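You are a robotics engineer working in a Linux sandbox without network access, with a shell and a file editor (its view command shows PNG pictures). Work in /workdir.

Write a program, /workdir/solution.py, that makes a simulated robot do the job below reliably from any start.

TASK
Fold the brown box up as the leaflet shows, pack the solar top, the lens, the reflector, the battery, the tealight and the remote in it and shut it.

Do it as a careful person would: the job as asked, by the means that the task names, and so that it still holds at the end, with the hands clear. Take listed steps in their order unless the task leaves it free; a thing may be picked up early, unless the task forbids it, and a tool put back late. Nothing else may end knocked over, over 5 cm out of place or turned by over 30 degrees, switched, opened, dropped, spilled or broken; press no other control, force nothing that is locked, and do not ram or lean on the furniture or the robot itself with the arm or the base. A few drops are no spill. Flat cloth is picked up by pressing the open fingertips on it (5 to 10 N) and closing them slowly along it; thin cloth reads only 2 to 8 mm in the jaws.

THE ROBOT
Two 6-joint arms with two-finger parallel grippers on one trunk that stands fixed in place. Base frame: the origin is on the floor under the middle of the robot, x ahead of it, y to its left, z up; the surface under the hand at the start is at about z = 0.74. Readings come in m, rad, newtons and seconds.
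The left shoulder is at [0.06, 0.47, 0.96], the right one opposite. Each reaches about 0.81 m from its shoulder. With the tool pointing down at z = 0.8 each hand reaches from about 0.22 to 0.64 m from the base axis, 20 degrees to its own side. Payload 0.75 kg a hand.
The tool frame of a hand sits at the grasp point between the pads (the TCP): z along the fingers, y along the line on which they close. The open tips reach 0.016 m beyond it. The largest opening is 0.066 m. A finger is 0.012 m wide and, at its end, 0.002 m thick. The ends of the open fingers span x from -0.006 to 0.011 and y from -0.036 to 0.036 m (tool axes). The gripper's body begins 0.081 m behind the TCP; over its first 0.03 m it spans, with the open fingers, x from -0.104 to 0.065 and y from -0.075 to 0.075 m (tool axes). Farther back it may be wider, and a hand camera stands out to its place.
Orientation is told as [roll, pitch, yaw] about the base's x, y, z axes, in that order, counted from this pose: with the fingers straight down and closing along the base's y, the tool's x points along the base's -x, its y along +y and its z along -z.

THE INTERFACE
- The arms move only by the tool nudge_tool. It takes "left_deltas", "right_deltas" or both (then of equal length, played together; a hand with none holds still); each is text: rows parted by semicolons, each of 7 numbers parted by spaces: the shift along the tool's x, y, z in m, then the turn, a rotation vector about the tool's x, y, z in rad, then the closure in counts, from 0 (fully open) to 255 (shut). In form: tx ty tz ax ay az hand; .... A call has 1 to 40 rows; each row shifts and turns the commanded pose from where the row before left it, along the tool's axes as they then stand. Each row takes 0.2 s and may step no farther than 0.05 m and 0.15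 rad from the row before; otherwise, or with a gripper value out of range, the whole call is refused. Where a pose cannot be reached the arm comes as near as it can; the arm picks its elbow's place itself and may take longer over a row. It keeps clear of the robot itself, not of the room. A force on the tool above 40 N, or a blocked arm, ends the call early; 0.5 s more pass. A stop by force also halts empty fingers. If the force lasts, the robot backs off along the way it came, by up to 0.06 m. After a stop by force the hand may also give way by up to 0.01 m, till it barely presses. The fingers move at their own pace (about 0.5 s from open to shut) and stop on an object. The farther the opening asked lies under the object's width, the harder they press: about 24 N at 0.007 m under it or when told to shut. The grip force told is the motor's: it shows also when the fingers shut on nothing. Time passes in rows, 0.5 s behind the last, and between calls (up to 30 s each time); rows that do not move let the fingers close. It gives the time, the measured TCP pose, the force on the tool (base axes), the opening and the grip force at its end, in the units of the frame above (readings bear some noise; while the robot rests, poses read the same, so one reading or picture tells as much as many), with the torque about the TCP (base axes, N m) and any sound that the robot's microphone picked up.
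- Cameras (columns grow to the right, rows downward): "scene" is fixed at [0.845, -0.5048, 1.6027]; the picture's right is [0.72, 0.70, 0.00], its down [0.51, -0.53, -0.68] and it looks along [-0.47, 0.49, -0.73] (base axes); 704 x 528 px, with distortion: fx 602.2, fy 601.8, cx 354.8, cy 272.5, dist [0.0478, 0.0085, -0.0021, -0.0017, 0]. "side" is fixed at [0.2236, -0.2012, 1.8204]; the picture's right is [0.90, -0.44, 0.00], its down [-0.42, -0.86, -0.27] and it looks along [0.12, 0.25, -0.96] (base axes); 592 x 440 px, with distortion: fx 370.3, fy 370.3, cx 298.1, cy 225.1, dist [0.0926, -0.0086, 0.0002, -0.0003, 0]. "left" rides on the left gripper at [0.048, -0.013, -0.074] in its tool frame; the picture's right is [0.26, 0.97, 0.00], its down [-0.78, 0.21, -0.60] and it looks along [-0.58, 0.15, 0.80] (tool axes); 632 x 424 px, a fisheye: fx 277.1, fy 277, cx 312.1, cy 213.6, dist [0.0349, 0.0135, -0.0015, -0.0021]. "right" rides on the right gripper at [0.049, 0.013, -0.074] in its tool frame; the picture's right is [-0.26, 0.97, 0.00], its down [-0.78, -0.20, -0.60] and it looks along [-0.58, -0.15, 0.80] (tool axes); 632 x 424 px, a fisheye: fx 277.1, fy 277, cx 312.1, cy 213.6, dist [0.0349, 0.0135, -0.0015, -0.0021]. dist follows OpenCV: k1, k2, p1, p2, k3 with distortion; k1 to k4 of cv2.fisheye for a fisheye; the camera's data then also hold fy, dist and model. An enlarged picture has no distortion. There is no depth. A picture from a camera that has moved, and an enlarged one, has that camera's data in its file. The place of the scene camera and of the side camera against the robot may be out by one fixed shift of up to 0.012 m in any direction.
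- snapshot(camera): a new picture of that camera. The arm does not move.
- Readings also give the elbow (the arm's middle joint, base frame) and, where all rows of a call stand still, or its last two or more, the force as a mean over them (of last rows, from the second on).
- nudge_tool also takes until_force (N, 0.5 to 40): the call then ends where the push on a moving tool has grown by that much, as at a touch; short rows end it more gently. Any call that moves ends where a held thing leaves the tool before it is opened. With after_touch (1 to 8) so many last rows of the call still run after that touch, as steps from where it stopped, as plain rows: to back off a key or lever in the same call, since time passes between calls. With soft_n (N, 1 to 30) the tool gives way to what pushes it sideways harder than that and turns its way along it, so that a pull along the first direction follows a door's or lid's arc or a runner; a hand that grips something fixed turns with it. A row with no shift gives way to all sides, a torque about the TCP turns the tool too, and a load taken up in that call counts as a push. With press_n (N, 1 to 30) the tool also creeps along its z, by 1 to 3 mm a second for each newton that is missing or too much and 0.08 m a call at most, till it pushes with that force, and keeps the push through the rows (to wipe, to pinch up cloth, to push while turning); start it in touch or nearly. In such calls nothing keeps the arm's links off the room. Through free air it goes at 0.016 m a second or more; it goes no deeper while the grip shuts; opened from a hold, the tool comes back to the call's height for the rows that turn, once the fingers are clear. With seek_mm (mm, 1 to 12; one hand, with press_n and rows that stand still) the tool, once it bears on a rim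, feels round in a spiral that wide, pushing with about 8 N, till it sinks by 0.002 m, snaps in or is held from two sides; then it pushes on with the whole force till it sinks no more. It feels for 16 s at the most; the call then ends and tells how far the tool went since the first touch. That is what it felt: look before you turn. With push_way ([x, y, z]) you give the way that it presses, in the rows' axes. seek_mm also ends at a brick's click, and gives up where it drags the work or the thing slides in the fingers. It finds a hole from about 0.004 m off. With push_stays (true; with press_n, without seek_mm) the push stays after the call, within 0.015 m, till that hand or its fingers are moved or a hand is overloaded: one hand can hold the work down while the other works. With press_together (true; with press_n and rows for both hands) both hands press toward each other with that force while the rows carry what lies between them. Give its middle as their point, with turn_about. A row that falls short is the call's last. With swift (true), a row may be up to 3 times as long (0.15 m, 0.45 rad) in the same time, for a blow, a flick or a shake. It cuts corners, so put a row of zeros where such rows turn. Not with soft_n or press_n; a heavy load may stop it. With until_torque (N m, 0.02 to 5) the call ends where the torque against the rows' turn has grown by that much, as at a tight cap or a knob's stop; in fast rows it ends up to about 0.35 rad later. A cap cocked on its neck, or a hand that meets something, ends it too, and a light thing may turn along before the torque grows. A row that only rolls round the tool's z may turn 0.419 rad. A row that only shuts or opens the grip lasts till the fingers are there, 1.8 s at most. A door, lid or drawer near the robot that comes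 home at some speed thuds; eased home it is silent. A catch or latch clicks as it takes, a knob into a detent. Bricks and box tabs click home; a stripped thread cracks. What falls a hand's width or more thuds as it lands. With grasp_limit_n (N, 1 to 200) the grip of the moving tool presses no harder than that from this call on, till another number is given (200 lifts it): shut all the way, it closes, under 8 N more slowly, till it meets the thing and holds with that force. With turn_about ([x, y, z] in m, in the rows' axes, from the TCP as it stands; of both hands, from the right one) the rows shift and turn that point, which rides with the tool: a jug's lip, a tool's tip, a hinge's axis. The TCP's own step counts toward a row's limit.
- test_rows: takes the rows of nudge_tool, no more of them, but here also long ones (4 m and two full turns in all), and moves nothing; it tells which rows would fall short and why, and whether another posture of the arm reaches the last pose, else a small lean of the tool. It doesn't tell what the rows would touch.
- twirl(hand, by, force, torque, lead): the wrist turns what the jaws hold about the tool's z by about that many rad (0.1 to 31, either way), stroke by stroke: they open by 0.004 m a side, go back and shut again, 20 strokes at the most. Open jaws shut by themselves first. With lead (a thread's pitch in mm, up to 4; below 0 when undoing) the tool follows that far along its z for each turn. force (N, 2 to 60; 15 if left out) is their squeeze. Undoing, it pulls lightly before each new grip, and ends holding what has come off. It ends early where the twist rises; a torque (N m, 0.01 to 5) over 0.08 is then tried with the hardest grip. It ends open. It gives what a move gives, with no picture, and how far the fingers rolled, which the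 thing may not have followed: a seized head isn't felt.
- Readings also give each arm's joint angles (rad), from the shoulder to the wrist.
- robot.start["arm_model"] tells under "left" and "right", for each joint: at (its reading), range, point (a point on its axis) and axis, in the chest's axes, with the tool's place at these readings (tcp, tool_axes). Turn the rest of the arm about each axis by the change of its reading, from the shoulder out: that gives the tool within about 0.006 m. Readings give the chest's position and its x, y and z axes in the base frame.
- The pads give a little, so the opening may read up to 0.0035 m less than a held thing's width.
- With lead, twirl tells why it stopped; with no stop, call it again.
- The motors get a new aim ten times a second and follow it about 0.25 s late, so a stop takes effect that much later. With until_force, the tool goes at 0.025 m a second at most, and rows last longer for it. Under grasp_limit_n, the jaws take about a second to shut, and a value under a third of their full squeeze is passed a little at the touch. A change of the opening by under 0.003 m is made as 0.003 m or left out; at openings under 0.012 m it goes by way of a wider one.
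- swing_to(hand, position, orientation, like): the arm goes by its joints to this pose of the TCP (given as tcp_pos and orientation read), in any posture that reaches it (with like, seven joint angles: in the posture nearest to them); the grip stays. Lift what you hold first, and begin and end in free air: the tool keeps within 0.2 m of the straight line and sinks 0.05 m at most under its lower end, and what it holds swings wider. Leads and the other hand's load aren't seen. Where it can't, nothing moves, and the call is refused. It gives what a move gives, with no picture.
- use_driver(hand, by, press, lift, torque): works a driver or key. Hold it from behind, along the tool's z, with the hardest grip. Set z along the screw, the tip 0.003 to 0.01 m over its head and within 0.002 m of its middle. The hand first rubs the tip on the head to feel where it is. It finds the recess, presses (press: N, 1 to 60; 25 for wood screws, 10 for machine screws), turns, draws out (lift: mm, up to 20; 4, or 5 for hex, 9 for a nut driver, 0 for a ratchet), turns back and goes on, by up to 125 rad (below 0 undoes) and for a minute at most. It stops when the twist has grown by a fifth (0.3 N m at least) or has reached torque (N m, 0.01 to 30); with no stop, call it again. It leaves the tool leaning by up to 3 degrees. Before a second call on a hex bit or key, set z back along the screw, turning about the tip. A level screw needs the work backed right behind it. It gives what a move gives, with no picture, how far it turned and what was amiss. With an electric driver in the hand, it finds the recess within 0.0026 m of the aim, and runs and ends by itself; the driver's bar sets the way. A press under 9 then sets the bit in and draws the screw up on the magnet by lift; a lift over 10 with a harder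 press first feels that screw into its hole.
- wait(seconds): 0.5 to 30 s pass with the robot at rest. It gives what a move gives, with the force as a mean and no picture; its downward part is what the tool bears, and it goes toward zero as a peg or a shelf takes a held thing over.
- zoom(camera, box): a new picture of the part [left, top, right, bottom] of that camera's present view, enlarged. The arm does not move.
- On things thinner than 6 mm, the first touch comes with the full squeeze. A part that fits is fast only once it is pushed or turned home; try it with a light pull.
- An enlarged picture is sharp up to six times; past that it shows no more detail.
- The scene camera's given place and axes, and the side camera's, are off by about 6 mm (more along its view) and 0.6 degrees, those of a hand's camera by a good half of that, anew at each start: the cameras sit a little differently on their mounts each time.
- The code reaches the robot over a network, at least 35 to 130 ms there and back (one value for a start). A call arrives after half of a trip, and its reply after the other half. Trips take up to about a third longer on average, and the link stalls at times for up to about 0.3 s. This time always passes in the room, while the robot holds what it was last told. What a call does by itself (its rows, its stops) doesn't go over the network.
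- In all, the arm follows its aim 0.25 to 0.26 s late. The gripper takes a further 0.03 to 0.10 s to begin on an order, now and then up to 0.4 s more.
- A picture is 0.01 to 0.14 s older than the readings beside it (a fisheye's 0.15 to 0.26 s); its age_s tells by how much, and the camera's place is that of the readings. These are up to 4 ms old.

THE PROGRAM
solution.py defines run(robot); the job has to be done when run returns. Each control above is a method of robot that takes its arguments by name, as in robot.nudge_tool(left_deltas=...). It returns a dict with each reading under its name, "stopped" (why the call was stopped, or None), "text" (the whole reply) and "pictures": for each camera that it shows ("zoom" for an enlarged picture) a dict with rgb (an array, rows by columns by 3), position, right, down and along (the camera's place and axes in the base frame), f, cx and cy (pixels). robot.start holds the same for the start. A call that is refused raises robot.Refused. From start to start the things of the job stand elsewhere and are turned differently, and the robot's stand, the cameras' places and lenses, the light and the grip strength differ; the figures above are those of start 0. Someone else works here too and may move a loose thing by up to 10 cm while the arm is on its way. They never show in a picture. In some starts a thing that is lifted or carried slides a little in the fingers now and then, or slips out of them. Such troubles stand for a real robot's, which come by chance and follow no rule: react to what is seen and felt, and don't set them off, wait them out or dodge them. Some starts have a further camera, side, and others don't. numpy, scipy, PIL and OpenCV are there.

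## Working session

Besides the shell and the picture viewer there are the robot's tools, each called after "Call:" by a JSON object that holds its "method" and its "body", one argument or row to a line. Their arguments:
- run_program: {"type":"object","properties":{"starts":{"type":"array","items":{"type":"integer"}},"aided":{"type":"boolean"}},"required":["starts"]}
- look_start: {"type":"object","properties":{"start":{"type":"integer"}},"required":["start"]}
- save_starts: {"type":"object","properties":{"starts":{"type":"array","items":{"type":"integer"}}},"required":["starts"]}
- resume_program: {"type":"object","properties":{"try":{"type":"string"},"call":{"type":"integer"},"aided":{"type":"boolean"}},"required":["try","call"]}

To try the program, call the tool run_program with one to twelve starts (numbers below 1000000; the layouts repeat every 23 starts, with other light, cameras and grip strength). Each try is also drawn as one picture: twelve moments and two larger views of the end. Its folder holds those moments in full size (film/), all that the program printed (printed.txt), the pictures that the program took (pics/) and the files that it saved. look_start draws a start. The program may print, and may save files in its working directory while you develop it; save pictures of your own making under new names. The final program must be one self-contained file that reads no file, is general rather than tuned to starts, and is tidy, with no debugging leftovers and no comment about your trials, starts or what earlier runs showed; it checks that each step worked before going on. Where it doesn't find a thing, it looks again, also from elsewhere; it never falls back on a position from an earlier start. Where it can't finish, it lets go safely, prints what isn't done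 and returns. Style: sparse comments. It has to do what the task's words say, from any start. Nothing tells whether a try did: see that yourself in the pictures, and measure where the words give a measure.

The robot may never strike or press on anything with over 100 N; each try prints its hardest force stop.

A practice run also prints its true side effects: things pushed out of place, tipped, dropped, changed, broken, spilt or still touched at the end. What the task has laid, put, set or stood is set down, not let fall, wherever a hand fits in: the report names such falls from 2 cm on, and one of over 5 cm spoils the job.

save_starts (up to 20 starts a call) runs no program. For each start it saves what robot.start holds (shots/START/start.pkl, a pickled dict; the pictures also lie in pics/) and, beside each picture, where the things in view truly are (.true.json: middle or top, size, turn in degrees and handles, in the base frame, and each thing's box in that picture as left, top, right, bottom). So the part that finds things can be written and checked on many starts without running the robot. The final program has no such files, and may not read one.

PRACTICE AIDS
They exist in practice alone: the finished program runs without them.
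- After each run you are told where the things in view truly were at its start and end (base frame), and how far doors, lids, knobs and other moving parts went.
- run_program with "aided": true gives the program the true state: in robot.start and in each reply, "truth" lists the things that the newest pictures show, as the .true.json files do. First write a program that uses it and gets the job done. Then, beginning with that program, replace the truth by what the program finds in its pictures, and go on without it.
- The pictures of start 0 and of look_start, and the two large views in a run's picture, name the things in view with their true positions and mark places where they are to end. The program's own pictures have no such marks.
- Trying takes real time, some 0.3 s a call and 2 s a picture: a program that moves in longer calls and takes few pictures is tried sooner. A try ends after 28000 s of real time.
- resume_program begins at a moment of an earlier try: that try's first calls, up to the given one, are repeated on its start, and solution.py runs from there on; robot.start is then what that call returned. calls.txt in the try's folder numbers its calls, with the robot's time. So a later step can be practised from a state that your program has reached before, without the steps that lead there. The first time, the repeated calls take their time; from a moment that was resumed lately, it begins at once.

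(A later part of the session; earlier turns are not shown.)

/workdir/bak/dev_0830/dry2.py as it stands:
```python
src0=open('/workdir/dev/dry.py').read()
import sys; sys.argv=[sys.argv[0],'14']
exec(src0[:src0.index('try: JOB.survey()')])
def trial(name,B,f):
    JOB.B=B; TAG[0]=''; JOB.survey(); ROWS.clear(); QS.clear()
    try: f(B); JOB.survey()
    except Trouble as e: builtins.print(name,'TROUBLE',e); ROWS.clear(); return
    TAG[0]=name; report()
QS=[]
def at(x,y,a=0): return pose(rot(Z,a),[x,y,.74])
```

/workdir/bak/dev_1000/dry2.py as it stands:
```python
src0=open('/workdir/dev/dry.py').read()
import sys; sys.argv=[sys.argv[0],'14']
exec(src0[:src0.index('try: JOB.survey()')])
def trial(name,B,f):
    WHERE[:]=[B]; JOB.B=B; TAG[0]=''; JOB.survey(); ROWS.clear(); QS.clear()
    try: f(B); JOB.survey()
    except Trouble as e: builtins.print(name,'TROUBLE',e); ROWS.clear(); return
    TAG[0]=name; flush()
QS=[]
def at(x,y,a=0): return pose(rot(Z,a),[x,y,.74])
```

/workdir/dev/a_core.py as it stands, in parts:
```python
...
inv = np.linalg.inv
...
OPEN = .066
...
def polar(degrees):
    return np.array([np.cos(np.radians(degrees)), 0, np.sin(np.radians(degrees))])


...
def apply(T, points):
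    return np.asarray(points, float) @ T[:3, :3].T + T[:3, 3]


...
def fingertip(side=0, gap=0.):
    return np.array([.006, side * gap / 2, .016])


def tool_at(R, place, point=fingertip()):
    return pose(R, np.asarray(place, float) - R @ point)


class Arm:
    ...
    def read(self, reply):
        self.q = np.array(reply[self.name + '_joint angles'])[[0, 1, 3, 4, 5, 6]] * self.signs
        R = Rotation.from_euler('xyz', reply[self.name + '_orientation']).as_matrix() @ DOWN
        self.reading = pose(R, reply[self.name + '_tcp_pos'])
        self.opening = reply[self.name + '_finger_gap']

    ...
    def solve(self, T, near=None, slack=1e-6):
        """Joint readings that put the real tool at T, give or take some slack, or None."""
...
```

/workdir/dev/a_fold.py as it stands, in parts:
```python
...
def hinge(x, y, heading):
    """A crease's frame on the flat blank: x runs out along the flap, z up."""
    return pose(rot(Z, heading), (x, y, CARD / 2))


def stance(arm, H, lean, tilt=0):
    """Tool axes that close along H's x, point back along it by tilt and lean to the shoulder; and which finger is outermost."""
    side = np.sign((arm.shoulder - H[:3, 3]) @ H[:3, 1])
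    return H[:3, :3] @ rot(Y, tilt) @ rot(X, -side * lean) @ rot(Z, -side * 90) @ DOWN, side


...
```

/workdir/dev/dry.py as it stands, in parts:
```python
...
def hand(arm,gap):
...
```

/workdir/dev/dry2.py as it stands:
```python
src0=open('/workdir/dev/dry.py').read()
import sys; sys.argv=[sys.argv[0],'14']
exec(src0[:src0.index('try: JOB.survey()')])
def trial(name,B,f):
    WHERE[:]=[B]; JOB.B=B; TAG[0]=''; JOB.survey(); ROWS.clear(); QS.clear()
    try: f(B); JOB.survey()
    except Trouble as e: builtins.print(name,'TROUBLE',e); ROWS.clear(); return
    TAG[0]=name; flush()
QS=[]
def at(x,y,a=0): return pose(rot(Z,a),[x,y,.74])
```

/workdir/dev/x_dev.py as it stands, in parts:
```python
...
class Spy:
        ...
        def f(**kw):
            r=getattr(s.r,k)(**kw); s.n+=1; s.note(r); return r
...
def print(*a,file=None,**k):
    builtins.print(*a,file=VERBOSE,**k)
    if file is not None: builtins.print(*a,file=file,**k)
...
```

Call:
{"method": "run_program", "body": {
  "starts": [46,48,50,51,52,53,63,66],
  "aided": true
}}

```text
start 46: the program ran to its end; ended at 1644 s after 773 calls; force stops 0; side effects: none; picture: runs/070_start46/film.png
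truly, at the start (base frame, m): brown box middle [0.43, -0.061, 0.741], turned 153.0 degrees; solar top middle [0.338, 0.207, 0.75], turned 3.0 degrees; brown box inside top [0.429, -0.063, 0.743], turned 153.0 degrees; lens middle [0.348, 0.302, 0.751], turned -2.0 degrees; reflector middle [0.427, 0.265, 0.752], turned -17.0 degrees; battery middle [0.442, 0.379, 0.748], turned 27.0 degrees; tealight middle [0.549, 0.189, 0.753], turned -6.0 degrees; remote middle [0.527, 0.342, 0.748], turned 18.0 degrees; brown box right side middle [0.317, -0.003, 0.741], turned to 0.0 degrees (shut 90.0, open 0.0); brown box right back ear middle [0.256, -0.12, 0.741], turned to 0.0 degrees (shut 90.0, open 0.0); brown box right front ear middle [0.378, 0.115, 0.741], turned to -0.0 degrees (shut 90.0, open 0.0); brown box back wall middle [0.369, -0.179, 0.741], turned to -0.0 degrees (shut 90.0, open 0.0); brown box front wall middle [0.491, 0.056, 0.741], turned to -0.0 degrees (shut 90.0, open 0.0); brown box wall top middle [0.504, 0.082, 0.741], turned to -0.0 degrees (shut 90.0, open 0.0); brown box inner wall middle [0.517, 0.107, 0.741], turned to 0.0 degrees (shut 90.0, open 0.0); brown box right lid wing middle [0.205, -0.24, 0.741], turned to 0.0 degrees (shut 90.0, open 0.0)
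truly, at the end (base frame, m): brown box middle [0.411, 0.199, 0.741], turned -179.0 degrees; solar top middle [0.455, 0.14, 0.753], turned -12.0 degrees; brown box inside top [0.411, 0.198, 0.743], turned -179.0 degrees; lens middle [0.374, 0.136, 0.754], turned -33.0 degrees; reflector middle [0.451, 0.191, 0.755], turned -32.0 degrees; battery middle [0.372, 0.197, 0.751], turned 92.0 degrees; tealight middle [0.374, 0.253, 0.756], turned -51.0 degrees; remote middle [0.453, 0.254, 0.751], turned -88.0 degrees; brown box right front ear middle [0.337, 0.302, 0.767], turned to 89.6 degrees (shut 90.0, open 0.0); brown box wall top middle [0.409, 0.303, 0.793], turned to 87.2 degrees (shut 90.0, open 0.0); brown box lid flap middle [0.41, 0.295, 0.771], turned to 87.1 degrees (shut 90.0, open 0.0); brown box front wall middle [0.409, 0.306, 0.767], turned to 89.4 degrees (shut 90.0, open 0.0); brown box inner wall middle [0.41, 0.299, 0.768], turned to 92.0 degrees (shut 90.0, open 0.0); brown box right lid wing middle [0.317, 0.195, 0.772], turned to 98.3 degrees (shut 90.0, open 0.0); brown box right side middle [0.309, 0.198, 0.767], turned to 89.9 degrees (shut 90.0, open 0.0); brown box lid middle [0.411, 0.192, 0.792], turned to 92.6 degrees (shut 90.0, open 0.0)
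truly, parts that move: brown box right side turns from 90 (shut) to 0 (open) degrees: 0 at the start, -0.1 to 150.5 on the way, 89.9 at the end; brown box right back ear turns from 90 (shut) to 0 (open) degrees: 0 at the start, -43.6 to 153 on the way, 89.5 at the end; brown box right front ear turns from 90 (shut) to 0 (open) degrees: -0 at the start, -43.6 to 153.8 on the way, 89.6 at the end; brown box back wall turns from 90 (shut) to 0 (open) degrees: -0 at the start, -3.1 to 90.5 on the way, 87.6 at the end; brown box front wall turns from 90 (shut) to 0 (open) degrees: -0 at the start, -0.1 to 90.9 on the way, 89.4 at the end; brown box wall top turns from 90 (shut) to 0 (open) degrees: -0 at the start, -0 to 98.2 on the way, 87.2 at the end; brown box inner wall turns from 90 (shut) to 0 (open) degrees: 0 at the start, 0 to 110.4 on the way, 92 at the end; brown box right lid wing turns from 90 (shut) to 0 (open) degrees: 0 at the start, 0 to 171.9 on the way, 98.3 at the end
DONE

start 48: the program ran to its end; ended at 1364 s after 622 calls; force stops 3, the hardest at 40 N; side effects: none; picture: runs/070_start48/film.png
truly, at the start (base frame, m): brown box middle [0.413, -0.043, 0.741], turned 154.0 degrees; solar top middle [0.316, 0.235, 0.75], turned -12.0 degrees; brown box inside top [0.412, -0.044, 0.743], turned 154.0 degrees; lens middle [0.386, 0.327, 0.751], turned -12.0 degrees; reflector middle [0.482, 0.218, 0.752], turned -16.0 degrees; battery middle [0.477, 0.318, 0.748], turned 11.0 degrees; tealight middle [0.582, 0.234, 0.753], turned 1.0 degrees; remote middle [0.608, 0.325, 0.748], turned 36.0 degrees; brown box right side middle [0.298, 0.013, 0.741], turned to 0.0 degrees (shut 90.0, open 0.0); brown box right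 back ear middle [0.241, -0.106, 0.741], turned to 0.0 degrees (shut 90.0, open 0.0); brown box back wall middle [0.355, -0.162, 0.741], turned to -0.0 degrees (shut 90.0, open 0.0); brown box right front ear middle [0.356, 0.132, 0.741], turned to -0.0 degrees (shut 90.0, open 0.0); brown box front wall middle [0.47, 0.076, 0.741], turned to -0.0 degrees (shut 90.0, open 0.0); stock carton middle [0.485, 0.645, 0.765], turned -91.0 degrees; brown box inner wall middle [0.495, 0.128, 0.741], turned to 0.0 degrees (shut 90.0, open 0.0); brown box right lid wing middle [0.192, -0.228, 0.741], turned to 0.0 degrees (shut 90.0, open 0.0)
truly, at the end (base frame, m): brown box middle [0.41, 0.178, 0.741], turned -180.0 degrees; solar top middle [0.454, 0.118, 0.753], turned -12.0 degrees; brown box inside top [0.41, 0.177, 0.743], turned -180.0 degrees; lens middle [0.372, 0.118, 0.754], turned -55.0 degrees; reflector middle [0.453, 0.172, 0.755], turned -31.0 degrees; battery middle [0.373, 0.178, 0.751], turned 90.0 degrees; tealight middle [0.372, 0.231, 0.756], turned -43.0 degrees; remote middle [0.452, 0.232, 0.751], turned -90.0 degrees; brown box wall top middle [0.41, 0.282, 0.793], turned to 82.9 degrees (shut 90.0, open 0.0); brown box right lid wing middle [0.293, -0.085, 0.742], turned to 0.9 degrees (shut 90.0, open 0.0); brown box right side middle [0.309, 0.178, 0.767], turned to 90.3 degrees (shut 90.0, open 0.0); brown box inner wall middle [0.41, 0.278, 0.768], turned to 96.2 degrees (shut 90.0, open 0.0); brown box front wall middle [0.41, 0.285, 0.767], turned to 89.5 degrees (shut 90.0, open 0.0); brown box lid middle [0.41, -0.081, 0.741], turned to 0.0 degrees (shut 90.0, open 0.0); brown box lid flap middle [0.41, -0.203, 0.742], turned to 0.4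 degrees (shut 90.0, open 0.0); brown box left front ear middle [0.482, 0.282, 0.767], turned to 89.6 degrees (shut 90.0, open 0.0)
truly, parts that move: brown box right side turns from 90 (shut) to 0 (open) degrees: 0 at the start, -0.1 to 153.1 on the way, 90.3 at the end; brown box right back ear turns from 90 (shut) to 0 (open) degrees: 0 at the start, -52.8 to 154.2 on the way, 91.1 at the end; brown box back wall turns from 90 (shut) to 0 (open) degrees: -0 at the start, -3.2 to 12.3 on the way, 0 at the end; brown box right front ear turns from 90 (shut) to 0 (open) degrees: -0 at the start, -52.8 to 156.2 on the way, 89.6 at the end; brown box front wall turns from 90 (shut) to 0 (open) degrees: -0 at the start, -0.1 to 90.8 on the way, 89.5 at the end; brown box inner wall turns from 90 (shut) to 0 (open) degrees: 0 at the start, 0 to 110.1 on the way, 96.2 at the end; brown box right lid wing turns from 90 (shut) to 0 (open) degrees: 0 at the start, 0 to 1.4 on the way, 0.9 at the end; brown box left lid wing turns from 90 (shut) to 0 (open) degrees: 0 at the start, 0 to 0.9 on the way, 0.1 at the end
FAILED creasing the far wing: Trouble('creasing the far wing did not work')

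start 50: the program ran to its end; ended at 1297 s after 615 calls; force stops 3, the hardest at 40 N; side effects: none; picture: runs/070_start50/film.png
truly, at the start (base frame, m): brown box middle [0.381, -0.029, 0.741], turned 173.0 degrees; solar top middle [0.349, 0.234, 0.75], turned -2.0 degrees; brown box inside top [0.381, -0.031, 0.743], turned 173.0 degrees; lens middle [0.334, 0.333, 0.751], turned 40.0 degrees; reflector middle [0.468, 0.237, 0.752], turned -1.0 degrees; battery middle [0.45, 0.347, 0.748], turned -2.0 degrees; tealight middle [0.568, 0.197, 0.753], turned 24.0 degrees; remote middle [0.603, 0.297, 0.748], turned 49.0 degrees; brown box right side middle [0.255, -0.013, 0.741], turned to 0.0 degrees (shut 90.0, open 0.0); brown box front wall middle [0.398, 0.102, 0.741], turned to -0.0 degrees (shut 90.0, open 0.0); brown box back wall middle [0.364, -0.161, 0.741], turned to -0.0 degrees (shut 90.0, open 0.0); brown box wall top middle [0.401, 0.131, 0.741], turned to -0.0 degrees (shut 90.0, open 0.0); brown box right front ear middle [0.272, 0.118, 0.741], turned to -0.0 degrees (shut 90.0, open 0.0); brown box left side middle [0.507, -0.045, 0.741], turned to 0.0 degrees (shut 90.0, open 0.0); brown box right back ear middle [0.238, -0.144, 0.741], turned to 0.0 degrees (shut 90.0, open 0.0); brown box inner wall middle [0.405, 0.159, 0.741], turned to 0.0 degrees (shut 90.0, open 0.0)
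truly, at the end (base frame, m): brown box middle [0.407, 0.184, 0.741], turned -179.0 degrees; solar top middle [0.446, 0.124, 0.753], turned -31.0 degrees; brown box inside top [0.407, 0.183, 0.743], turned -179.0 degrees; lens middle [0.367, 0.12, 0.754], turned -5.0 degrees; reflector middle [0.446, 0.175, 0.755], turned -16.0 degrees; battery middle [0.365, 0.182, 0.751], turned 90.0 degrees; tealight middle [0.369, 0.236, 0.756], turned -5.0 degrees; remote middle [0.445, 0.238, 0.751], turned -90.0 degrees; brown box right front ear middle [0.333, 0.287, 0.767], turned to 89.6 degrees (shut 90.0, open 0.0); brown box wall top middle [0.405, 0.288, 0.793], turned to 83.2 degrees (shut 90.0, open 0.0); brown box right lid wing middle [0.294, -0.08, 0.742], turned to 0.9 degrees (shut 90.0, open 0.0); brown box right side middle [0.306, 0.183, 0.767], turned to 90.4 degrees (shut 90.0, open 0.0); brown box inner wall middle [0.405, 0.284, 0.768], turned to 96.0 degrees (shut 90.0, open 0.0); brown box front wall middle [0.405, 0.291, 0.767], turned to 89.5 degrees (shut 90.0, open 0.0); brown box lid middle [0.411, -0.075, 0.741], turned to -0.0 degrees (shut 90.0, open 0.0); brown box lid flap middle [0.413, -0.197, 0.742], turned to 0.7 degrees (shut 90.0, open 0.0)
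truly, parts that move: brown box right side turns from 90 (shut) to 0 (open) degrees: 0 at the start, -0.1 to 159.2 on the way, 90.4 at the end; brown box front wall turns from 90 (shut) to 0 (open) degrees: -0 at the start, -0.1 to 91 on the way, 89.5 at the end; brown box back wall turns from 90 (shut) to 0 (open) degrees: -0 at the start, -3.2 to 12.4 on the way, 0 at the end; brown box wall top turns from 90 (shut) to 0 (open) degrees: -0 at the start, -0 to 97.9 on the way, 83.2 at the end; brown box right front ear turns from 90 (shut) to 0 (open) degrees: -0 at the start, -73 to 158.6 on the way, 89.6 at the end; brown box left side turns from 90 (shut) to 0 (open) degrees: 0 at the start, 0 to 157.9 on the way, 90.4 at the end; brown box right back ear turns from 90 (shut) to 0 (open) degrees: 0 at the start, -72.9 to 157.4 on the way, 91.3 at the end; brown box inner wall turns from 90 (shut) to 0 (open) degrees: 0 at the start, 0 to 109.9 on the way, 96 at the end
FAILED creasing the far wing: Trouble('creasing the far wing did not work')

start 51: the program ran to its end; ended at 1352 s after 619 calls; force stops 3, the hardest at 40 N; side effects: none; picture: runs/070_start51/film.png
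truly, at the start (base frame, m): brown box middle [0.388, -0.116, 0.741], turned 167.0 degrees; solar top middle [0.323, 0.207, 0.75], turned 24.0 degrees; brown box inside top [0.388, -0.118, 0.743], turned 167.0 degrees; lens middle [0.356, 0.328, 0.751], turned -28.0 degrees; reflector middle [0.426, 0.242, 0.752], turned 21.0 degrees; battery middle [0.451, 0.31, 0.748], turned 18.0 degrees; tealight middle [0.53, 0.269, 0.753], turned 23.0 degrees; remote middle [0.484, 0.376, 0.748], turned 19.0 degrees; brown box right side middle [0.264, -0.088, 0.741], turned to 0.0 degrees (shut 90.0, open 0.0); brown box right front ear middle [0.294, 0.041, 0.741], turned to -0.0 degrees (shut 90.0, open 0.0); brown box front wall middle [0.418, 0.013, 0.741], turned to -0.0 degrees (shut 90.0, open 0.0); brown box wall top middle [0.424, 0.041, 0.741], turned to -0.0 degrees (shut 90.0, open 0.0); stock carton middle [0.485, 0.645, 0.765], turned -91.0 degrees; brown box inner wall middle [0.431, 0.068, 0.741], turned to 0.0 degrees (shut 90.0, open 0.0); brown box right back ear middle [0.235, -0.216, 0.741], turned to 0.0 degrees (shut 90.0, open 0.0); brown box back wall middle [0.358, -0.245, 0.741], turned to -0.0 degrees (shut 90.0, open 0.0)
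truly, at the end (base frame, m): brown box middle [0.413, 0.18, 0.741], turned -180.0 degrees; solar top middle [0.452, 0.118, 0.753], turned 9.0 degrees; brown box inside top [0.413, 0.178, 0.743], turned -180.0 degrees; lens middle [0.371, 0.117, 0.754], turned -73.0 degrees; reflector middle [0.453, 0.172, 0.755], turned -24.0 degrees; battery middle [0.373, 0.179, 0.751], turned 91.0 degrees; tealight middle [0.374, 0.23, 0.756], turned -22.0 degrees; remote middle [0.454, 0.23, 0.751], turned 90.0 degrees; brown box right front ear middle [0.34, 0.283, 0.767], turned to 89.6 degrees (shut 90.0, open 0.0); brown box wall top middle [0.412, 0.283, 0.793], turned to 82.6 degrees (shut 90.0, open 0.0); brown box right lid wing middle [0.296, -0.083, 0.742], turned to 0.9 degrees (shut 90.0, open 0.0); brown box right side middle [0.311, 0.179, 0.767], turned to 90.2 degrees (shut 90.0, open 0.0); brown box inner wall middle [0.412, 0.28, 0.768], turned to 96.5 degrees (shut 90.0, open 0.0); brown box front wall middle [0.412, 0.287, 0.767], turned to 89.5 degrees (shut 90.0, open 0.0); brown box lid middle [0.413, -0.079, 0.741], turned to -0.0 degrees (shut 90.0, open 0.0); brown box lid flap middle [0.414, -0.202, 0.742], turned to 0.4 degrees (shut 90.0, open 0.0)
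truly, parts that move: brown box right side turns from 90 (shut) to 0 (open) degrees: 0 at the start, -0.1 to 156.2 on the way, 90.2 at the end; brown box right front ear turns from 90 (shut) to 0 (open) degrees: -0 at the start, -62.8 to 155.4 on the way, 89.6 at the end; brown box front wall turns from 90 (shut) to 0 (open) degrees: -0 at the start, -0.1 to 90.6 on the way, 89.5 at the end; brown box wall top turns from 90 (shut) to 0 (open) degrees: -0 at the start, -0 to 98.2 on the way, 82.6 at the end; brown box inner wall turns from 90 (shut) to 0 (open) degrees: 0 at the start, 0 to 110.1 on the way, 96.5 at the end; brown box right back ear turns from 90 (shut) to 0 (open) degrees: 0 at the start, -62.8 to 153.9 on the way, 91.1 at the end; brown box back wall turns from 90 (shut) to 0 (open) degrees: -0 at the start, -3.2 to 12.1 on the way, 0 at the end; brown box lid turns from 90 (shut) to 0 (open) degrees: 0 at the start, -0.1 to 0.1 on the way, -0 at the end
FAILED creasing the far wing: Trouble('creasing the far wing did not work')

start 52: the program ran to its end; ended at 1570 s after 748 calls; force stops 0; side effects: none; picture: runs/070_start52/film.png
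truly, at the start (base frame, m): brown box middle [0.434, -0.053, 0.741], turned -154.0 degrees; solar top middle [0.353, 0.225, 0.75], turned 29.0 degrees; brown box inside top [0.435, -0.054, 0.743], turned -154.0 degrees; lens middle [0.348, 0.354, 0.751], turned 23.0 degrees; reflector middle [0.466, 0.218, 0.752], turned 12.0 degrees; battery middle [0.453, 0.402, 0.748], turned 21.0 degrees; tealight middle [0.535, 0.268, 0.753], turned -5.0 degrees; remote middle [0.545, 0.345, 0.748], turned 27.0 degrees; brown box right front ear middle [0.262, 0.01, 0.741], turned to -0.0 degrees (shut 90.0, open 0.0); brown box front wall middle [0.376, 0.066, 0.741], turned to -0.0 degrees (shut 90.0, open 0.0); brown box right side middle [0.32, -0.109, 0.741], turned to 0.0 degrees (shut 90.0, open 0.0); brown box wall top middle [0.364, 0.092, 0.741], turned to -0.0 degrees (shut 90.0, open 0.0); brown box inner wall middle [0.351, 0.118, 0.741], turned to 0.0 degrees (shut 90.0, open 0.0); brown box left front ear middle [0.49, 0.122, 0.741], turned to -0.0 degrees (shut 90.0, open 0.0); brown box right back ear middle [0.378, -0.227, 0.741], turned to 0.0 degrees (shut 90.0, open 0.0); brown box left side middle [0.549, 0.003, 0.741], turned to 0.0 degrees (shut 90.0, open 0.0)
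truly, at the end (base frame, m): brown box middle [0.407, 0.2, 0.741], turned 179.0 degrees; solar top middle [0.445, 0.142, 0.753], turned 27.0 degrees; brown box inside top [0.407, 0.198, 0.743], turned 179.0 degrees; lens middle [0.368, 0.141, 0.754], turned -22.0 degrees; reflector middle [0.446, 0.193, 0.755], turned -4.0 degrees; battery middle [0.368, 0.205, 0.751], turned -94.0 degrees; tealight middle [0.371, 0.255, 0.756], turned -47.0 degrees; remote middle [0.448, 0.258, 0.751], turned -92.0 degrees; brown box right front ear middle [0.337, 0.305, 0.767], turned to 89.6 degrees (shut 90.0, open 0.0); brown box wall top middle [0.409, 0.303, 0.793], turned to 90.4 degrees (shut 90.0, open 0.0); brown box front wall middle [0.409, 0.306, 0.767], turned to 89.4 degrees (shut 90.0, open 0.0); brown box lid flap middle [0.409, 0.295, 0.77], turned to 86.8 degrees (shut 90.0, open 0.0); brown box inner wall middle [0.409, 0.299, 0.767], turned to 88.8 degrees (shut 90.0, open 0.0); brown box right lid wing middle [0.312, 0.198, 0.771], turned to 98.2 degrees (shut 90.0, open 0.0); brown box right side middle [0.305, 0.202, 0.767], turned to 90.4 degrees (shut 90.0, open 0.0); brown box lid middle [0.406, 0.193, 0.792], turned to 92.9 degrees (shut 90.0, open 0.0)
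truly, parts that move: brown box right front ear turns from 90 (shut) to 0 (open) degrees: -0 at the start, -71.5 to 159.4 on the way, 89.6 at the end; brown box front wall turns from 90 (shut) to 0 (open) degrees: -0 at the start, -0.1 to 90.7 on the way, 89.4 at the end; brown box right side turns from 90 (shut) to 0 (open) degrees: 0 at the start, 0 to 158.8 on the way, 90.4 at the end; brown box wall top turns from 90 (shut) to 0 (open) degrees: -0 at the start, -0 to 98.3 on the way, 90.4 at the end; brown box inner wall turns from 90 (shut) to 0 (open) degrees: 0 at the start, 0 to 109.9 on the way, 88.8 at the end; brown box left front ear turns from 90 (shut) to 0 (open) degrees: -0 at the start, -72.8 to 158.3 on the way, 89.6 at the end; brown box right back ear turns from 90 (shut) to 0 (open) degrees: 0 at the start, -71.5 to 154.4 on the way, 89.5 at the end; brown box left side turns from 90 (shut) to 0 (open) degrees: 0 at the start, 0 to 159.2 on the way, 90.3 at the end
DONE

start 53: the program ran to its end; ended at 1626 s after 752 calls; force stops 0; side effects: none; picture: runs/070_start53/film.png
truly, at the start (base frame, m): brown box middle [0.462, -0.051, 0.741], turned -179.0 degrees; solar top middle [0.328, 0.237, 0.75], turned 12.0 degrees; brown box inside top [0.462, -0.053, 0.743], turned -179.0 degrees; lens middle [0.311, 0.319, 0.751], turned 13.0 degrees; reflector middle [0.423, 0.219, 0.752], turned 0.0 degrees; battery middle [0.46, 0.361, 0.748], turned 7.0 degrees; tealight middle [0.532, 0.234, 0.753], turned 45.0 degrees; remote middle [0.632, 0.242, 0.748], turned 14.0 degrees; brown box right side middle [0.335, -0.054, 0.741], turned to 0.0 degrees (shut 90.0, open 0.0); brown box right front ear middle [0.332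, 0.079, 0.741], turned to -0.0 degrees (shut 90.0, open 0.0); brown box right back ear middle [0.337, -0.185, 0.741], turned to 0.0 degrees (shut 90.0, open 0.0); brown box front wall middle [0.459, 0.081, 0.741], turned to -0.0 degrees (shut 90.0, open 0.0); brown box wall top middle [0.459, 0.11, 0.741], turned to -0.0 degrees (shut 90.0, open 0.0); brown box inner wall middle [0.458, 0.138, 0.741], turned to 0.0 degrees (shut 90.0, open 0.0); brown box back wall middle [0.464, -0.184, 0.741], turned to -0.0 degrees (shut 90.0, open 0.0); brown box left side middle [0.589, -0.049, 0.741], turned to 0.0 degrees (shut 90.0, open 0.0)
truly, at the end (base frame, m): brown box middle [0.414, 0.203, 0.741], turned 178.0 degrees; solar top middle [0.451, 0.14, 0.753], turned 9.0 degrees; brown box inside top [0.414, 0.201, 0.743], turned 178.0 degrees; lens middle [0.373, 0.143, 0.754], turned -35.0 degrees; reflector middle [0.458, 0.196, 0.755], turned -46.0 degrees; battery middle [0.376, 0.205, 0.751], turned -93.0 degrees; tealight middle [0.38, 0.26, 0.756], turned -1.0 degrees; brown box right front ear middle [0.346, 0.309, 0.767], turned to 89.6 degrees (shut 90.0, open 0.0); brown box wall top middle [0.418, 0.306, 0.793], turned to 87.6 degrees (shut 90.0, open 0.0); brown box lid flap middle [0.418, 0.298, 0.77], turned to 87.0 degrees (shut 90.0, open 0.0); brown box front wall middle [0.418, 0.31, 0.767], turned to 89.4 degrees (shut 90.0, open 0.0); brown box inner wall middle [0.418, 0.303, 0.768], turned to 91.6 degrees (shut 90.0, open 0.0); brown box right lid wing middle [0.319, 0.203, 0.772], turned to 94.7 degrees (shut 90.0, open 0.0); brown box right side middle [0.313, 0.207, 0.767], turned to 90.6 degrees (shut 90.0, open 0.0); brown box lid middle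 [0.414, 0.196, 0.792], turned to 92.7 degrees (shut 90.0, open 0.0); brown box left front ear middle [0.491, 0.304, 0.767], turned to 89.6 degrees (shut 90.0, open 0.0)
truly, parts that move: brown box right side turns from 90 (shut) to 0 (open) degrees: 0 at the start, -0.1 to 156.7 on the way, 90.6 at the end; brown box right front ear turns from 90 (shut) to 0 (open) degrees: -0 at the start, -65.1 to 158.4 on the way, 89.6 at the end; brown box right back ear turns from 90 (shut) to 0 (open) degrees: 0 at the start, -65.1 to 153.5 on the way, 89.5 at the end; brown box front wall turns from 90 (shut) to 0 (open) degrees: -0 at the start, -0.1 to 91.2 on the way, 89.4 at the end; brown box wall top turns from 90 (shut) to 0 (open) degrees: -0 at the start, -0 to 98.2 on the way, 87.6 at the end; brown box inner wall turns from 90 (shut) to 0 (open) degrees: 0 at the start, 0 to 109.9 on the way, 91.6 at the end; brown box back wall turns from 90 (shut) to 0 (open) degrees: -0 at the start, -3.1 to 90.5 on the way, 87.6 at the end; brown box left side turns from 90 (shut) to 0 (open) degrees: 0 at the start, 0 to 149.6 on the way, 89.5 at the end
DONE

start 63: the program ran to its end; ended at 1664 s after 797 calls; force stops 1, the hardest at 40 N; side effects: none; picture: runs/070_start63/film.png
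truly, at the start (base frame, m): brown box middle [0.39, -0.06, 0.741], turned -154.0 degrees; solar top middle [0.317, 0.252, 0.75], turned -1.0 degrees; brown box inside top [0.391, -0.062, 0.743], turned -154.0 degrees; lens middle [0.291, 0.403, 0.751], turned -30.0 degrees; reflector middle [0.481, 0.204, 0.752], turned -30.0 degrees; battery middle [0.4, 0.375, 0.748], turned -4.0 degrees; tealight middle [0.468, 0.363, 0.753], turned -13.0 degrees; remote middle [0.555, 0.349, 0.748], turned -1.0 degrees; brown box right front ear middle [0.218, 0.003, 0.741], turned to -0.0 degrees (shut 90.0, open 0.0); brown box front wall middle [0.332, 0.059, 0.741], turned to -0.0 degrees (shut 90.0, open 0.0); brown box right side middle [0.276, -0.116, 0.741], turned to 0.0 degrees (shut 90.0, open 0.0); brown box wall top middle [0.319, 0.084, 0.741], turned to -0.0 degrees (shut 90.0, open 0.0); brown box inner wall middle [0.307, 0.11, 0.741], turned to 0.0 degrees (shut 90.0, open 0.0); brown box left front ear middle [0.446, 0.114, 0.741], turned to -0.0 degrees (shut 90.0, open 0.0); brown box left side middle [0.504, -0.005, 0.741], turned to 0.0 degrees (shut 90.0, open 0.0); brown box right back ear middle [0.333, -0.234, 0.741], turned to 0.0 degrees (shut 90.0, open 0.0)
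truly, at the end (base frame, m): brown box middle [0.411, 0.201, 0.741], turned 177.0 degrees; solar top middle [0.451, 0.142, 0.753], turned -4.0 degrees; brown box inside top [0.411, 0.199, 0.743], turned 177.0 degrees; lens middle [0.368, 0.143, 0.754], turned -107.0 degrees; reflector middle [0.452, 0.196, 0.755], turned -47.0 degrees; battery middle [0.374, 0.206, 0.751], turned -93.0 degrees; tealight middle [0.373, 0.258, 0.756], turned -61.0 degrees; remote middle [0.456, 0.257, 0.751], turned -93.0 degrees; brown box right front ear middle [0.344, 0.307, 0.767], turned to 89.6 degrees (shut 90.0, open 0.0); brown box wall top middle [0.416, 0.304, 0.793], turned to 90.0 degrees (shut 90.0, open 0.0); brown box lid flap middle [0.415, 0.296, 0.771], turned to 87.1 degrees (shut 90.0, open 0.0); brown box front wall middle [0.416, 0.307, 0.767], turned to 89.4 degrees (shut 90.0, open 0.0); brown box right lid wing middle [0.317, 0.202, 0.772], turned to 98.2 degrees (shut 90.0, open 0.0); brown box inner wall middle [0.416, 0.3, 0.767], turned to 89.2 degrees (shut 90.0, open 0.0); brown box right side middle [0.309, 0.206, 0.767], turned to 90.3 degrees (shut 90.0, open 0.0); brown box lid middle [0.41, 0.193, 0.792], turned to 92.6 degrees (shut 90.0, open 0.0)
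truly, parts that move: brown box right front ear turns from 90 (shut) to 0 (open) degrees: -0 at the start, -72.2 to 157.8 on the way, 89.6 at the end; brown box front wall turns from 90 (shut) to 0 (open) degrees: -0 at the start, -0.1 to 90.9 on the way, 89.4 at the end; brown box right side turns from 90 (shut) to 0 (open) degrees: 0 at the start, -0.1 to 159 on the way, 90.3 at the end; brown box wall top turns from 90 (shut) to 0 (open) degrees: -0 at the start, -0 to 98 on the way, 90 at the end; brown box inner wall turns from 90 (shut) to 0 (open) degrees: 0 at the start, 0 to 110 on the way, 89.2 at the end; brown box left front ear turns from 90 (shut) to 0 (open) degrees: -0 at the start, -69.5 to 159.6 on the way, 89.6 at the end; brown box left side turns from 90 (shut) to 0 (open) degrees: 0 at the start, 0 to 158.2 on the way, 90.4 at the end; brown box right back ear turns from 90 (shut) to 0 (open) degrees: 0 at the start, -72.2 to 156.4 on the way, 89.5 at the end
DONE

start 66: the program ran to its end; ended at 1201 s after 573 calls; force stops 3, the hardest at 40 N; side effects: none; picture: runs/070_start66/film.png
truly, at the start (base frame, m): brown box middle [0.433, -0.095, 0.741], turned 167.0 degrees; solar top middle [0.335, 0.221, 0.75], turned 26.0 degrees; brown box inside top [0.432, -0.097, 0.743], turned 167.0 degrees; lens middle [0.365, 0.314, 0.751], turned 1.0 degrees; reflector middle [0.485, 0.199, 0.752], turned 24.0 degrees; battery middle [0.445, 0.293, 0.748], turned -27.0 degrees; tealight middle [0.559, 0.229, 0.753], turned 34.0 degrees; remote middle [0.471, 0.384, 0.748], turned 10.0 degrees; brown box right side middle [0.309, -0.068, 0.741], turned to 0.0 degrees (shut 90.0, open 0.0); brown box right front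 ear middle [0.338, 0.062, 0.741], turned to -0.0 degrees (shut 90.0, open 0.0); brown box inner wall middle [0.474, 0.09, 0.741], turned to 0.0 degrees (shut 90.0, open 0.0); brown box front wall middle [0.462, 0.034, 0.741], turned to -0.0 degrees (shut 90.0, open 0.0); brown box wall top middle [0.468, 0.062, 0.741], turned to -0.0 degrees (shut 90.0, open 0.0); brown box right back ear middle [0.28, -0.196, 0.741], turned to 0.0 degrees (shut 90.0, open 0.0); brown box back wall middle [0.404, -0.224, 0.741], turned to -0.0 degrees (shut 90.0, open 0.0); brown box left side middle [0.557, -0.123, 0.741], turned to 0.0 degrees (shut 90.0, open 0.0)
truly, at the end (base frame, m): brown box middle [0.408, 0.179, 0.741], turned 180.0 degrees; solar top middle [0.449, 0.119, 0.753], turned 10.0 degrees; brown box inside top [0.408, 0.177, 0.743], turned 180.0 degrees; lens middle [0.368, 0.118, 0.754], turned -30.0 degrees; reflector middle [0.451, 0.172, 0.755], turned 8.0 degrees; battery middle [0.37, 0.179, 0.751], turned -89.0 degrees; tealight middle [0.369, 0.227, 0.756], turned -11.0 degrees; remote middle [0.451, 0.234, 0.751], turned -89.0 degrees; brown box right front ear middle [0.336, 0.283, 0.767], turned to 89.6 degrees (shut 90.0, open 0.0); brown box wall top middle [0.408, 0.282, 0.793], turned to 83.3 degrees (shut 90.0, open 0.0); brown box right lid wing middle [0.29, -0.083, 0.742], turned to 0.9 degrees (shut 90.0, open 0.0); brown box right side middle [0.306, 0.179, 0.767], turned to 90.2 degrees (shut 90.0, open 0.0); brown box inner wall middle [0.408, 0.279, 0.768], turned to 95.8 degrees (shut 90.0, open 0.0); brown box front wall middle [0.408, 0.286, 0.767], turned to 89.5 degrees (shut 90.0, open 0.0); brown box lid middle [0.407, -0.08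, 0.741], turned to 0.0 degrees (shut 90.0, open 0.0); brown box lid flap middle [0.406, -0.203, 0.742], turned to 0.6 degrees (shut 90.0, open 0.0)
truly, parts that move: brown box right side turns from 90 (shut) to 0 (open) degrees: 0 at the start, 0 to 153.7 on the way, 90.2 at the end; brown box right front ear turns from 90 (shut) to 0 (open) degrees: -0 at the start, -55.2 to 155.8 on the way, 89.6 at the end; brown box inner wall turns from 90 (shut) to 0 (open) degrees: 0 at the start, 0 to 110.1 on the way, 95.8 at the end; brown box front wall turns from 90 (shut) to 0 (open) degrees: -0 at the start, -0.1 to 90.8 on the way, 89.5 at the end; brown box wall top turns from 90 (shut) to 0 (open) degrees: -0 at the start, -0 to 98.3 on the way, 83.3 at the end; brown box right back ear turns from 90 (shut) to 0 (open) degrees: 0 at the start, -55.2 to 154.4 on the way, 89.5 at the end; brown box back wall turns from 90 (shut) to 0 (open) degrees: -0 at the start, -3.2 to 12.1 on the way, -0 at the end; brown box left side turns from 90 (shut) to 0 (open) degrees: 0 at the start, 0 to 154.4 on the way, 90.3 at the end
FAILED creasing the far wing: Trouble('creasing the far wing did not work')
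```

```bash
cd /workdir/runs; for s in 48 66 46 63; do echo == $s; sed -n '/## creasing the far wing 0/,/## .* [1i]/p' 070_start$s/verbose.txt | cut -c1-200 | head -16; done; for s in 46 48 50 51 52 53 63 66; do echo "== $s: $(grep -E ' [1-9]( |JUMP|TEXT)|LOST' 070_start$s/out.txt | sed 's/JUMP.*//' | cut -c1-34 | tr '\n' ';')"; done
```

```text
== 48
## creasing the far wing 0 call 532
creasing the far wing  tilted fwall=89.5 innerwall=94.6 walltop=85.9 [0.399, 0.186] 179.0 tilt 12
TEXT 540 nudge_tool stops so far: 1, the hardest at 40 N
TEXT 540 nudge_tool stopped in row 4 (right hand): the force on the tool passed its limit at 40 N (the readings are from after the stop); the commanded pose is now the measured one
stopped: stopped in row 4 (right hand): the force on the tool passed its limit at 40 N (the readings are from after the stop); the commanded pose is now the measured one
 lowered fwall=90.3 innerwall=94.5 walltop=86.1 [0.403, 0.182] 180.0
resync left [-0.  0. -0. -0.  0. -0.]
 w 22 e [-9.6 18.  15.8] [0.404, 0.18] -180.0
 w 34 e [-9.6  7.2 -1.6] [0.404, 0.179] -180.0
 w 45 e [-8.9  5.1 -3. ] [0.404, 0.179] -180.0
 w 45 e [-0.   2.3  1.5] [0.404, 0.179] -180.0
resync right [ 0. -0.  0. -0. -0.  0.]
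 q95 [-2 2 0.0] @0.401,0.184,0
## creasing the far wing 1 call 561
== 66
## creasing the far wing 0 call 492
creasing the far wing  tilted innerwall=94.0 fwall=89.5 walltop=86.6 [0.397, 0.185] 179.0 tilt 12
TEXT 499 nudge_tool stops so far: 1, the hardest at 40 N
TEXT 499 nudge_tool stopped in row 4 (right hand): the force on the tool passed its limit at 40 N (the readings are from after the stop); the commanded pose is now the measured one
stopped: stopped in row 4 (right hand): the force on the tool passed its limit at 40 N (the readings are from after the stop); the commanded pose is now the measured one
 lowered innerwall=93.9 fwall=90.4 walltop=86.7 [0.399, 0.182] 179.0
resync left [-0.  0.  0. -0. -0.  0.]
 w 22 e [-7.2 21.  16.6] [0.4, 0.179] 179.0
 w 34 e [-7.2  8.9  0.6] [0.401, 0.178] 180.0
 w 45 e [-8.9  5.6 -2.2] [0.401, 0.178] 180.0
 w 45 e [1.3 0.8 0.2] [0.401, 0.177] 180.0
resync right [ 0.  0.  0. -0. -0.  0.]
 q94 [3 3 0.4] @0.403,0.183,-1
## creasing the far wing 1 call 519
== 46
## creasing the far wing 0 call 498
creasing the far wing  tilted fwall=89.5 walltop=86.1 innerwall=94.4 [0.4, 0.186] 180.0 tilt 12
 lowered fwall=90.0 walltop=85.7 innerwall=94.8 lid=2.7 [0.404, 0.183] -179.0
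 w 22 e [ 3.2 -1.8  2.5] Flidwing=35.3 [0.402, 0.185] -178.0
 w 34 e [ 3.4 -5.1 -2.2] Flidwing=38.3 [0.404, 0.184] -179.0
 w 45 e [ 2.2 -5.7 -1. ] Flidwing=54.6 [0.404, 0.184] -179.0
 w 45 e [ 2.9 -5.3 -0.6] Flidwing=55.1 [0.404, 0.184] -179.0
 q92 [1 1 -0.4] Fwing=31/0 @0.404,0.187,1
## folding the far wing in 0 call 530
== 63
## creasing the far wing 0 call 530
creasing the far wing  tilted fwall=89.5 walltop=85.9 innerwall=94.7 [0.403, 0.186] 179.0 tilt 11
TEXT 541 nudge_tool stops so far: 1, the hardest at 40 N
TEXT 541 nudge_tool stopped in row 4 (right hand): the force on the tool passed its limit at 40 N (the readings are from after the stop); the commanded pose is now the measured one
stopped: stopped in row 4 (right hand): the force on the tool passed its limit at 40 N (the readings are from after the stop); the commanded pose is now the measured one
 lowered fwall=90.3 walltop=85.9 innerwall=94.6 [0.405, 0.183] 179.0
resync left [-0.  0.  0. -0.  0.  0.]
 w 22 e [-10.7  20.6  16.1] [0.407, 0.18] 179.0
 w 34 e [-8.2  7.1  1.1] [0.408, 0.179] 179.0
 w 45 e [-6.7  3.7 -1.6] [0.408, 0.178] 179.0
 w 45 e [0.1 1.9 3. ] [0.408, 0.178] 179.0
resync right [ 0. -0.  0. -0. -0.  0.]
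 q96 [-5 1 0.1] @0.402,0.182,-1
## creasing the far wing 1 call 564
== 46:  q94 [-1 1 -0.7] @0.430,-0.059,-28;moving the box  q95 [-1 1 -0.6] @0;moving the box 1 q95 [-1 2 -0.3] @; q94 [-1 2 -0.5] Nside=8/9 @0.398,; q95 [-1 2 -0.3] Nside=12/14 Fside;folding the far side up  q93 [-1 2;folding the near side up  q89 [0 1;folding the front ears in  q89 [-0;folding the back ears in  q91 [-0 ; q93 [-0 1 0.1] fwall=7/7 Nside=91;folding the front wall  q95 [1 2 0;solar top (4 1 13) lens (3 -2 14) ;moving the box  q93 [1 1 -0.3] @0.;creasing the far wing  q92 [1 1 -0;folding the far wing in  q92 [1 1 ;folding the far wing in 1 q92 [1 1;creasing the near wing  q90 [2 1 -;folding the near wing in  q83 [1 1;folding the flap in  q84 [1 1 0.0];raising the lid  q78 [1 1 -0.5] bw;shutting the lid  q85 [1 1 -0.5] f;
== 48:  q91 [-2 2 0.4] @0.412,-0.040,-26;moving the box  q95 [-0 3 0.6] @0.;moving the box 1 q95 [-1 2 0.2] @0; q93 [-2 2 0.1] Nside=8/8 @0.396,-; q94 [-1 3 0.0] Nside=13/13 Fside=;folding the far side up  q91 [-1 2;folding the near side up  q88 [-1 ;folding the front ears in  q87 [-1;folding the back ears in  q90 [-1 ;folding the back ears in 1 q92 [-1; q93 [-1 2 0.7] fwall=7/7 Nside=91;folding the front wall  q96 [1 1 0;seating the tabs  q96 [1 1 0.5] wa;(127 285 8 LOST) battery 1(3 -1 11;moving the box  q94 [-1 1 -0.3] @0;creasing the far wing  q95 [-2 2 0;creasing the far wing 1 q95 [-1 1 ;creasing the far wing 2 q95 [-1 2 ;
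== 50: moving the box 1 q90 [2 -2 -0.3] @;(93 270 8 LOST) battery 1(-2 -0 11;creasing the far wing 1 q97 [3 -3 ;creasing the far wing 2 q97 [3 -3 ;
== 51:  q89 [1 5 0.5] @0.390,-0.112,-13;moving the box  q97 [1 5 0.6] @0.4;moving the box 1 q97 [2 4 0.6] @0.; q96 [2 4 0.5] Nside=9/9 @0.402,-0; q97 [2 4 0.5] Nside=13/14 Fside=1;folding the far side up  q93 [2 4 ;folding the near side up  q92 [2 4;folding the front ears in  q92 [2 ;folding the back ears in  q94 [1 4; q95 [2 3 0.5] fwall=8/7 Nside=91/;folding the front wall  q95 [3 5 0;seating the tabs  q96 [3 4 0.9] wa;moving the box  q95 [1 3 0.7] @0.3;battery 1(27 316 8 LOST) battery 2;moving the box  q94 [-1 4 0.2] @0.;creasing the far wing  q96 [-1 4 0;creasing the far wing 1 q96 [-2 4 ;creasing the far wing 2 q95 [-2 4 ;
== 52:  q95 [0 3 0.4] @0.433,-0.050,26;moving the box  q97 [-1 3 0.7] @0.;moving the box 1 q93 [-2 2 0.6] @0; q94 [-2 2 0.3] Nside=9/9 @0.393,-; q96 [-1 2 0.5] Nside=13/14 Fside=;folding the far side up  q94 [-2 2;folding the near side up  q94 [-2 ;folding the front ears in  q93 [-1;folding the back ears in  q94 [-1 ;moving the box  q93 [-2 1 0.7] @0.; q95 [-1 2 0.6] fwall=7/7 Nside=91;folding the front wall  q94 [-0 2 ;seating the tabs  q95 [-1 2 -0.3] ;moving the box  q94 [-1 2 -0.0] @0;solar top (-1 2 13) lens (2 -0 14);moving the box  q95 [-2 2 -0.2] @0;creasing the far wing  q95 [-2 1 0;folding the far wing in  q94 [-1 2;creasing the near wing  q95 [-2 2 ;folding the near wing in  q88 [-1 ;folding the flap in  q91 [-1 1 0.1;raising the lid  q90 [0 1 -0.3] bw;shutting the lid  q88 [-1 3 -0.1] ;
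== 53:  q97 [-4 4 0.6] @0.458,-0.047,2;moving the box  q97 [-4 3 0.0] @0.; q96 [-4 3 0.6] Nside=10/9 @0.395,; q97 [-4 3 0.1] Nside=14/14 Fside=;folding the far side up  q97 [-4 3;folding the near side up  q92 [-4 ;folding the front ears in  q95 [-4;folding the back ears in  q95 [-4 ;moving the box  q94 [-4 3 0.9] @0.; q95 [-4 3 0.9] fwall=7/8 Nside=91;folding the front wall  q95 [-2 2 ;seating the tabs  q95 [-3 3 0.3] w;moving the box  q93 [-4 2 0.8] @0.;tealight 1(4 1 16) remote (3 2 11);moving the box  q93 [-6 3 0.8] @0.;creasing the far wing  q95 [-7 3 0;folding the far wing in  q95 [-7 3;creasing the near wing  q94 [-7 3 ;folding the near wing in  q84 [-7 ;folding the flap in  q85 [-7 3 0.4;raising the lid  q83 [-7 4 0.6] bw;shutting the lid  q89 [-7 5 0.4] f;
== 63:  q94 [-4 3 0.3] @0.385,-0.059,26;moving the box  q96 [-5 1 0.5] @0.;moving the box 1 q96 [-6 1 0.5] @0; q96 [-6 1 0.1] Nside=9/9 @0.392,-; q97 [-5 1 0.2] Nside=14/14 Fside=;moving the box  q95 [-4 1 -0.2] @0;solar top (1 3 13) lens (-1 -0 14);moving the box  q95 [-4 1 0.7] @0.;creasing the far wing  q96 [-5 1 0;creasing the far wing 1 q96 [-5 1 ;folding the far wing in  q94 [-4 1;creasing the near wing  q93 [-4 1 ;raising the lid  q92 [-4 1 0.7] bw;shutting the lid  q88 [-5 1 0.3] f;
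== 66:  q97 [3 4 0.6] @0.437,-0.092,-12;moving the box  q97 [4 3 0.5] @0.4;moving the box 1 q96 [4 3 0.3] @0.; q92 [4 3 0.0] Nside=9/9 @0.398,-0; q97 [4 4 0.3] Nside=12/14 Fside=1;folding the far side up  q96 [4 3 ;folding the near side up  q95 [4 1;folding the front ears in  q92 [5 ;folding the back ears in  q94 [4 2; q94 [4 2 -0.0] fwall=8/8 Nside=90;folding the front wall  q95 [6 3 -;seating the tabs  q95 [5 3 -0.4] w;moving the box  q94 [5 2 0.1] @0.3;solar top (1 2 13) lens (-0 0 14) ;moving the box  q93 [4 2 -0.2] @0.;creasing the far wing  q94 [3 3 0.;creasing the far wing 1 q94 [4 2 -;creasing the far wing 2 q95 [3 2 -;
```

```bash
cd /workdir/runs; sed -n '535,543p' 070_start48/calls.txt | cut -c1-250; ls 070_start48 070_start48/pics | head -40; cat > /tmp/t.py <<'E'
exec(open('/workdir/dev/dry2.py').read())
arm=g.right
for B in at(.398,.18),at(.403,.184):
  for sx in 1,-1:
    R, lower = stance(arm, B @ hinge(0, 0, -90), 15 * (sx > 0), 45); point = fingertip(lower, OPEN)
    x, _, z = .033 * polar(22); p=np.array([sx * (.098 + x + .0086), -.323, max(z - .009, .003)])
    T=tool_at(R,apply(B,p),point); b,f=hand(arm,OPEN); b=apply(T,b); f=apply(T,f)
    builtins.print(arm.solve(T),p,apply(inv(B)@T,fingertip(-lower,OPEN)),'body',b[b[:,2].argmin()],b[b[:,0].argmax()],'finger',f[f[:,2].argmin()])
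E
python3 /tmp/t.py
```

```text
535 1161.8 s nudge_tool
536 1163.5 s nudge_tool
537 1164.3 s nudge_tool
538 1165.8 s nudge_tool
539 1167.9 s nudge_tool
540 1169.2 s nudge_tool
541 1171.2 s nudge_tool
542 1173.3 s nudge_tool
543 1181.3 s nudge_tool
070_start48:
c111.pkl
c137.pkl
c174.pkl
c211.pkl
c254.pkl
c279.pkl
c303.pkl
c321.pkl
c365.pkl
c375.pkl
c384.pkl
c402.pkl
c408.pkl
c429.pkl
c448.pkl
c458.pkl
c480.pkl
c499.pkl
c522.pkl
c532.pkl
c56.pkl
c561.pkl
c590.pkl
c69.pkl
c81.pkl
calls.txt
film
film.png
log.pkl
out.txt
pics
printed.txt
solution.py
verbose.txt

070_start48/pics:
000_left.json
000_left.png
000_right.json
[ 0.443  0.8    1.549  1.345  0.546 -0.571] [ 0.137 -0.323  0.003] [ 0.137 -0.276  0.05 ] body [ 0.499 -0.231  0.77 ] [ 0.615 -0.227  0.837] finger [ 0.526 -0.151  0.744]
[ 0.763  0.459  2.345  1.988  0.593 -1.128] [-0.137 -0.323  0.003] [-0.137 -0.276  0.05 ] body [ 0.287 -0.236  0.775] [ 0.371 -0.248  0.859] finger [ 0.269 -0.152  0.745]
[ 0.446  0.815  1.516  1.317  0.548 -0.536] [ 0.137 -0.323  0.003] [ 0.137 -0.276  0.05 ] body [ 0.504 -0.227  0.77 ] [ 0.62  -0.223  0.837] finger [ 0.531 -0.147  0.744]
[ 0.761  0.467  2.321  1.965  0.588 -1.102] [-0.137 -0.323  0.003] [-0.137 -0.276  0.05 ] body [ 0.292 -0.232  0.775] [ 0.376 -0.244  0.859] finger [ 0.274 -0.148  0.745]
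```

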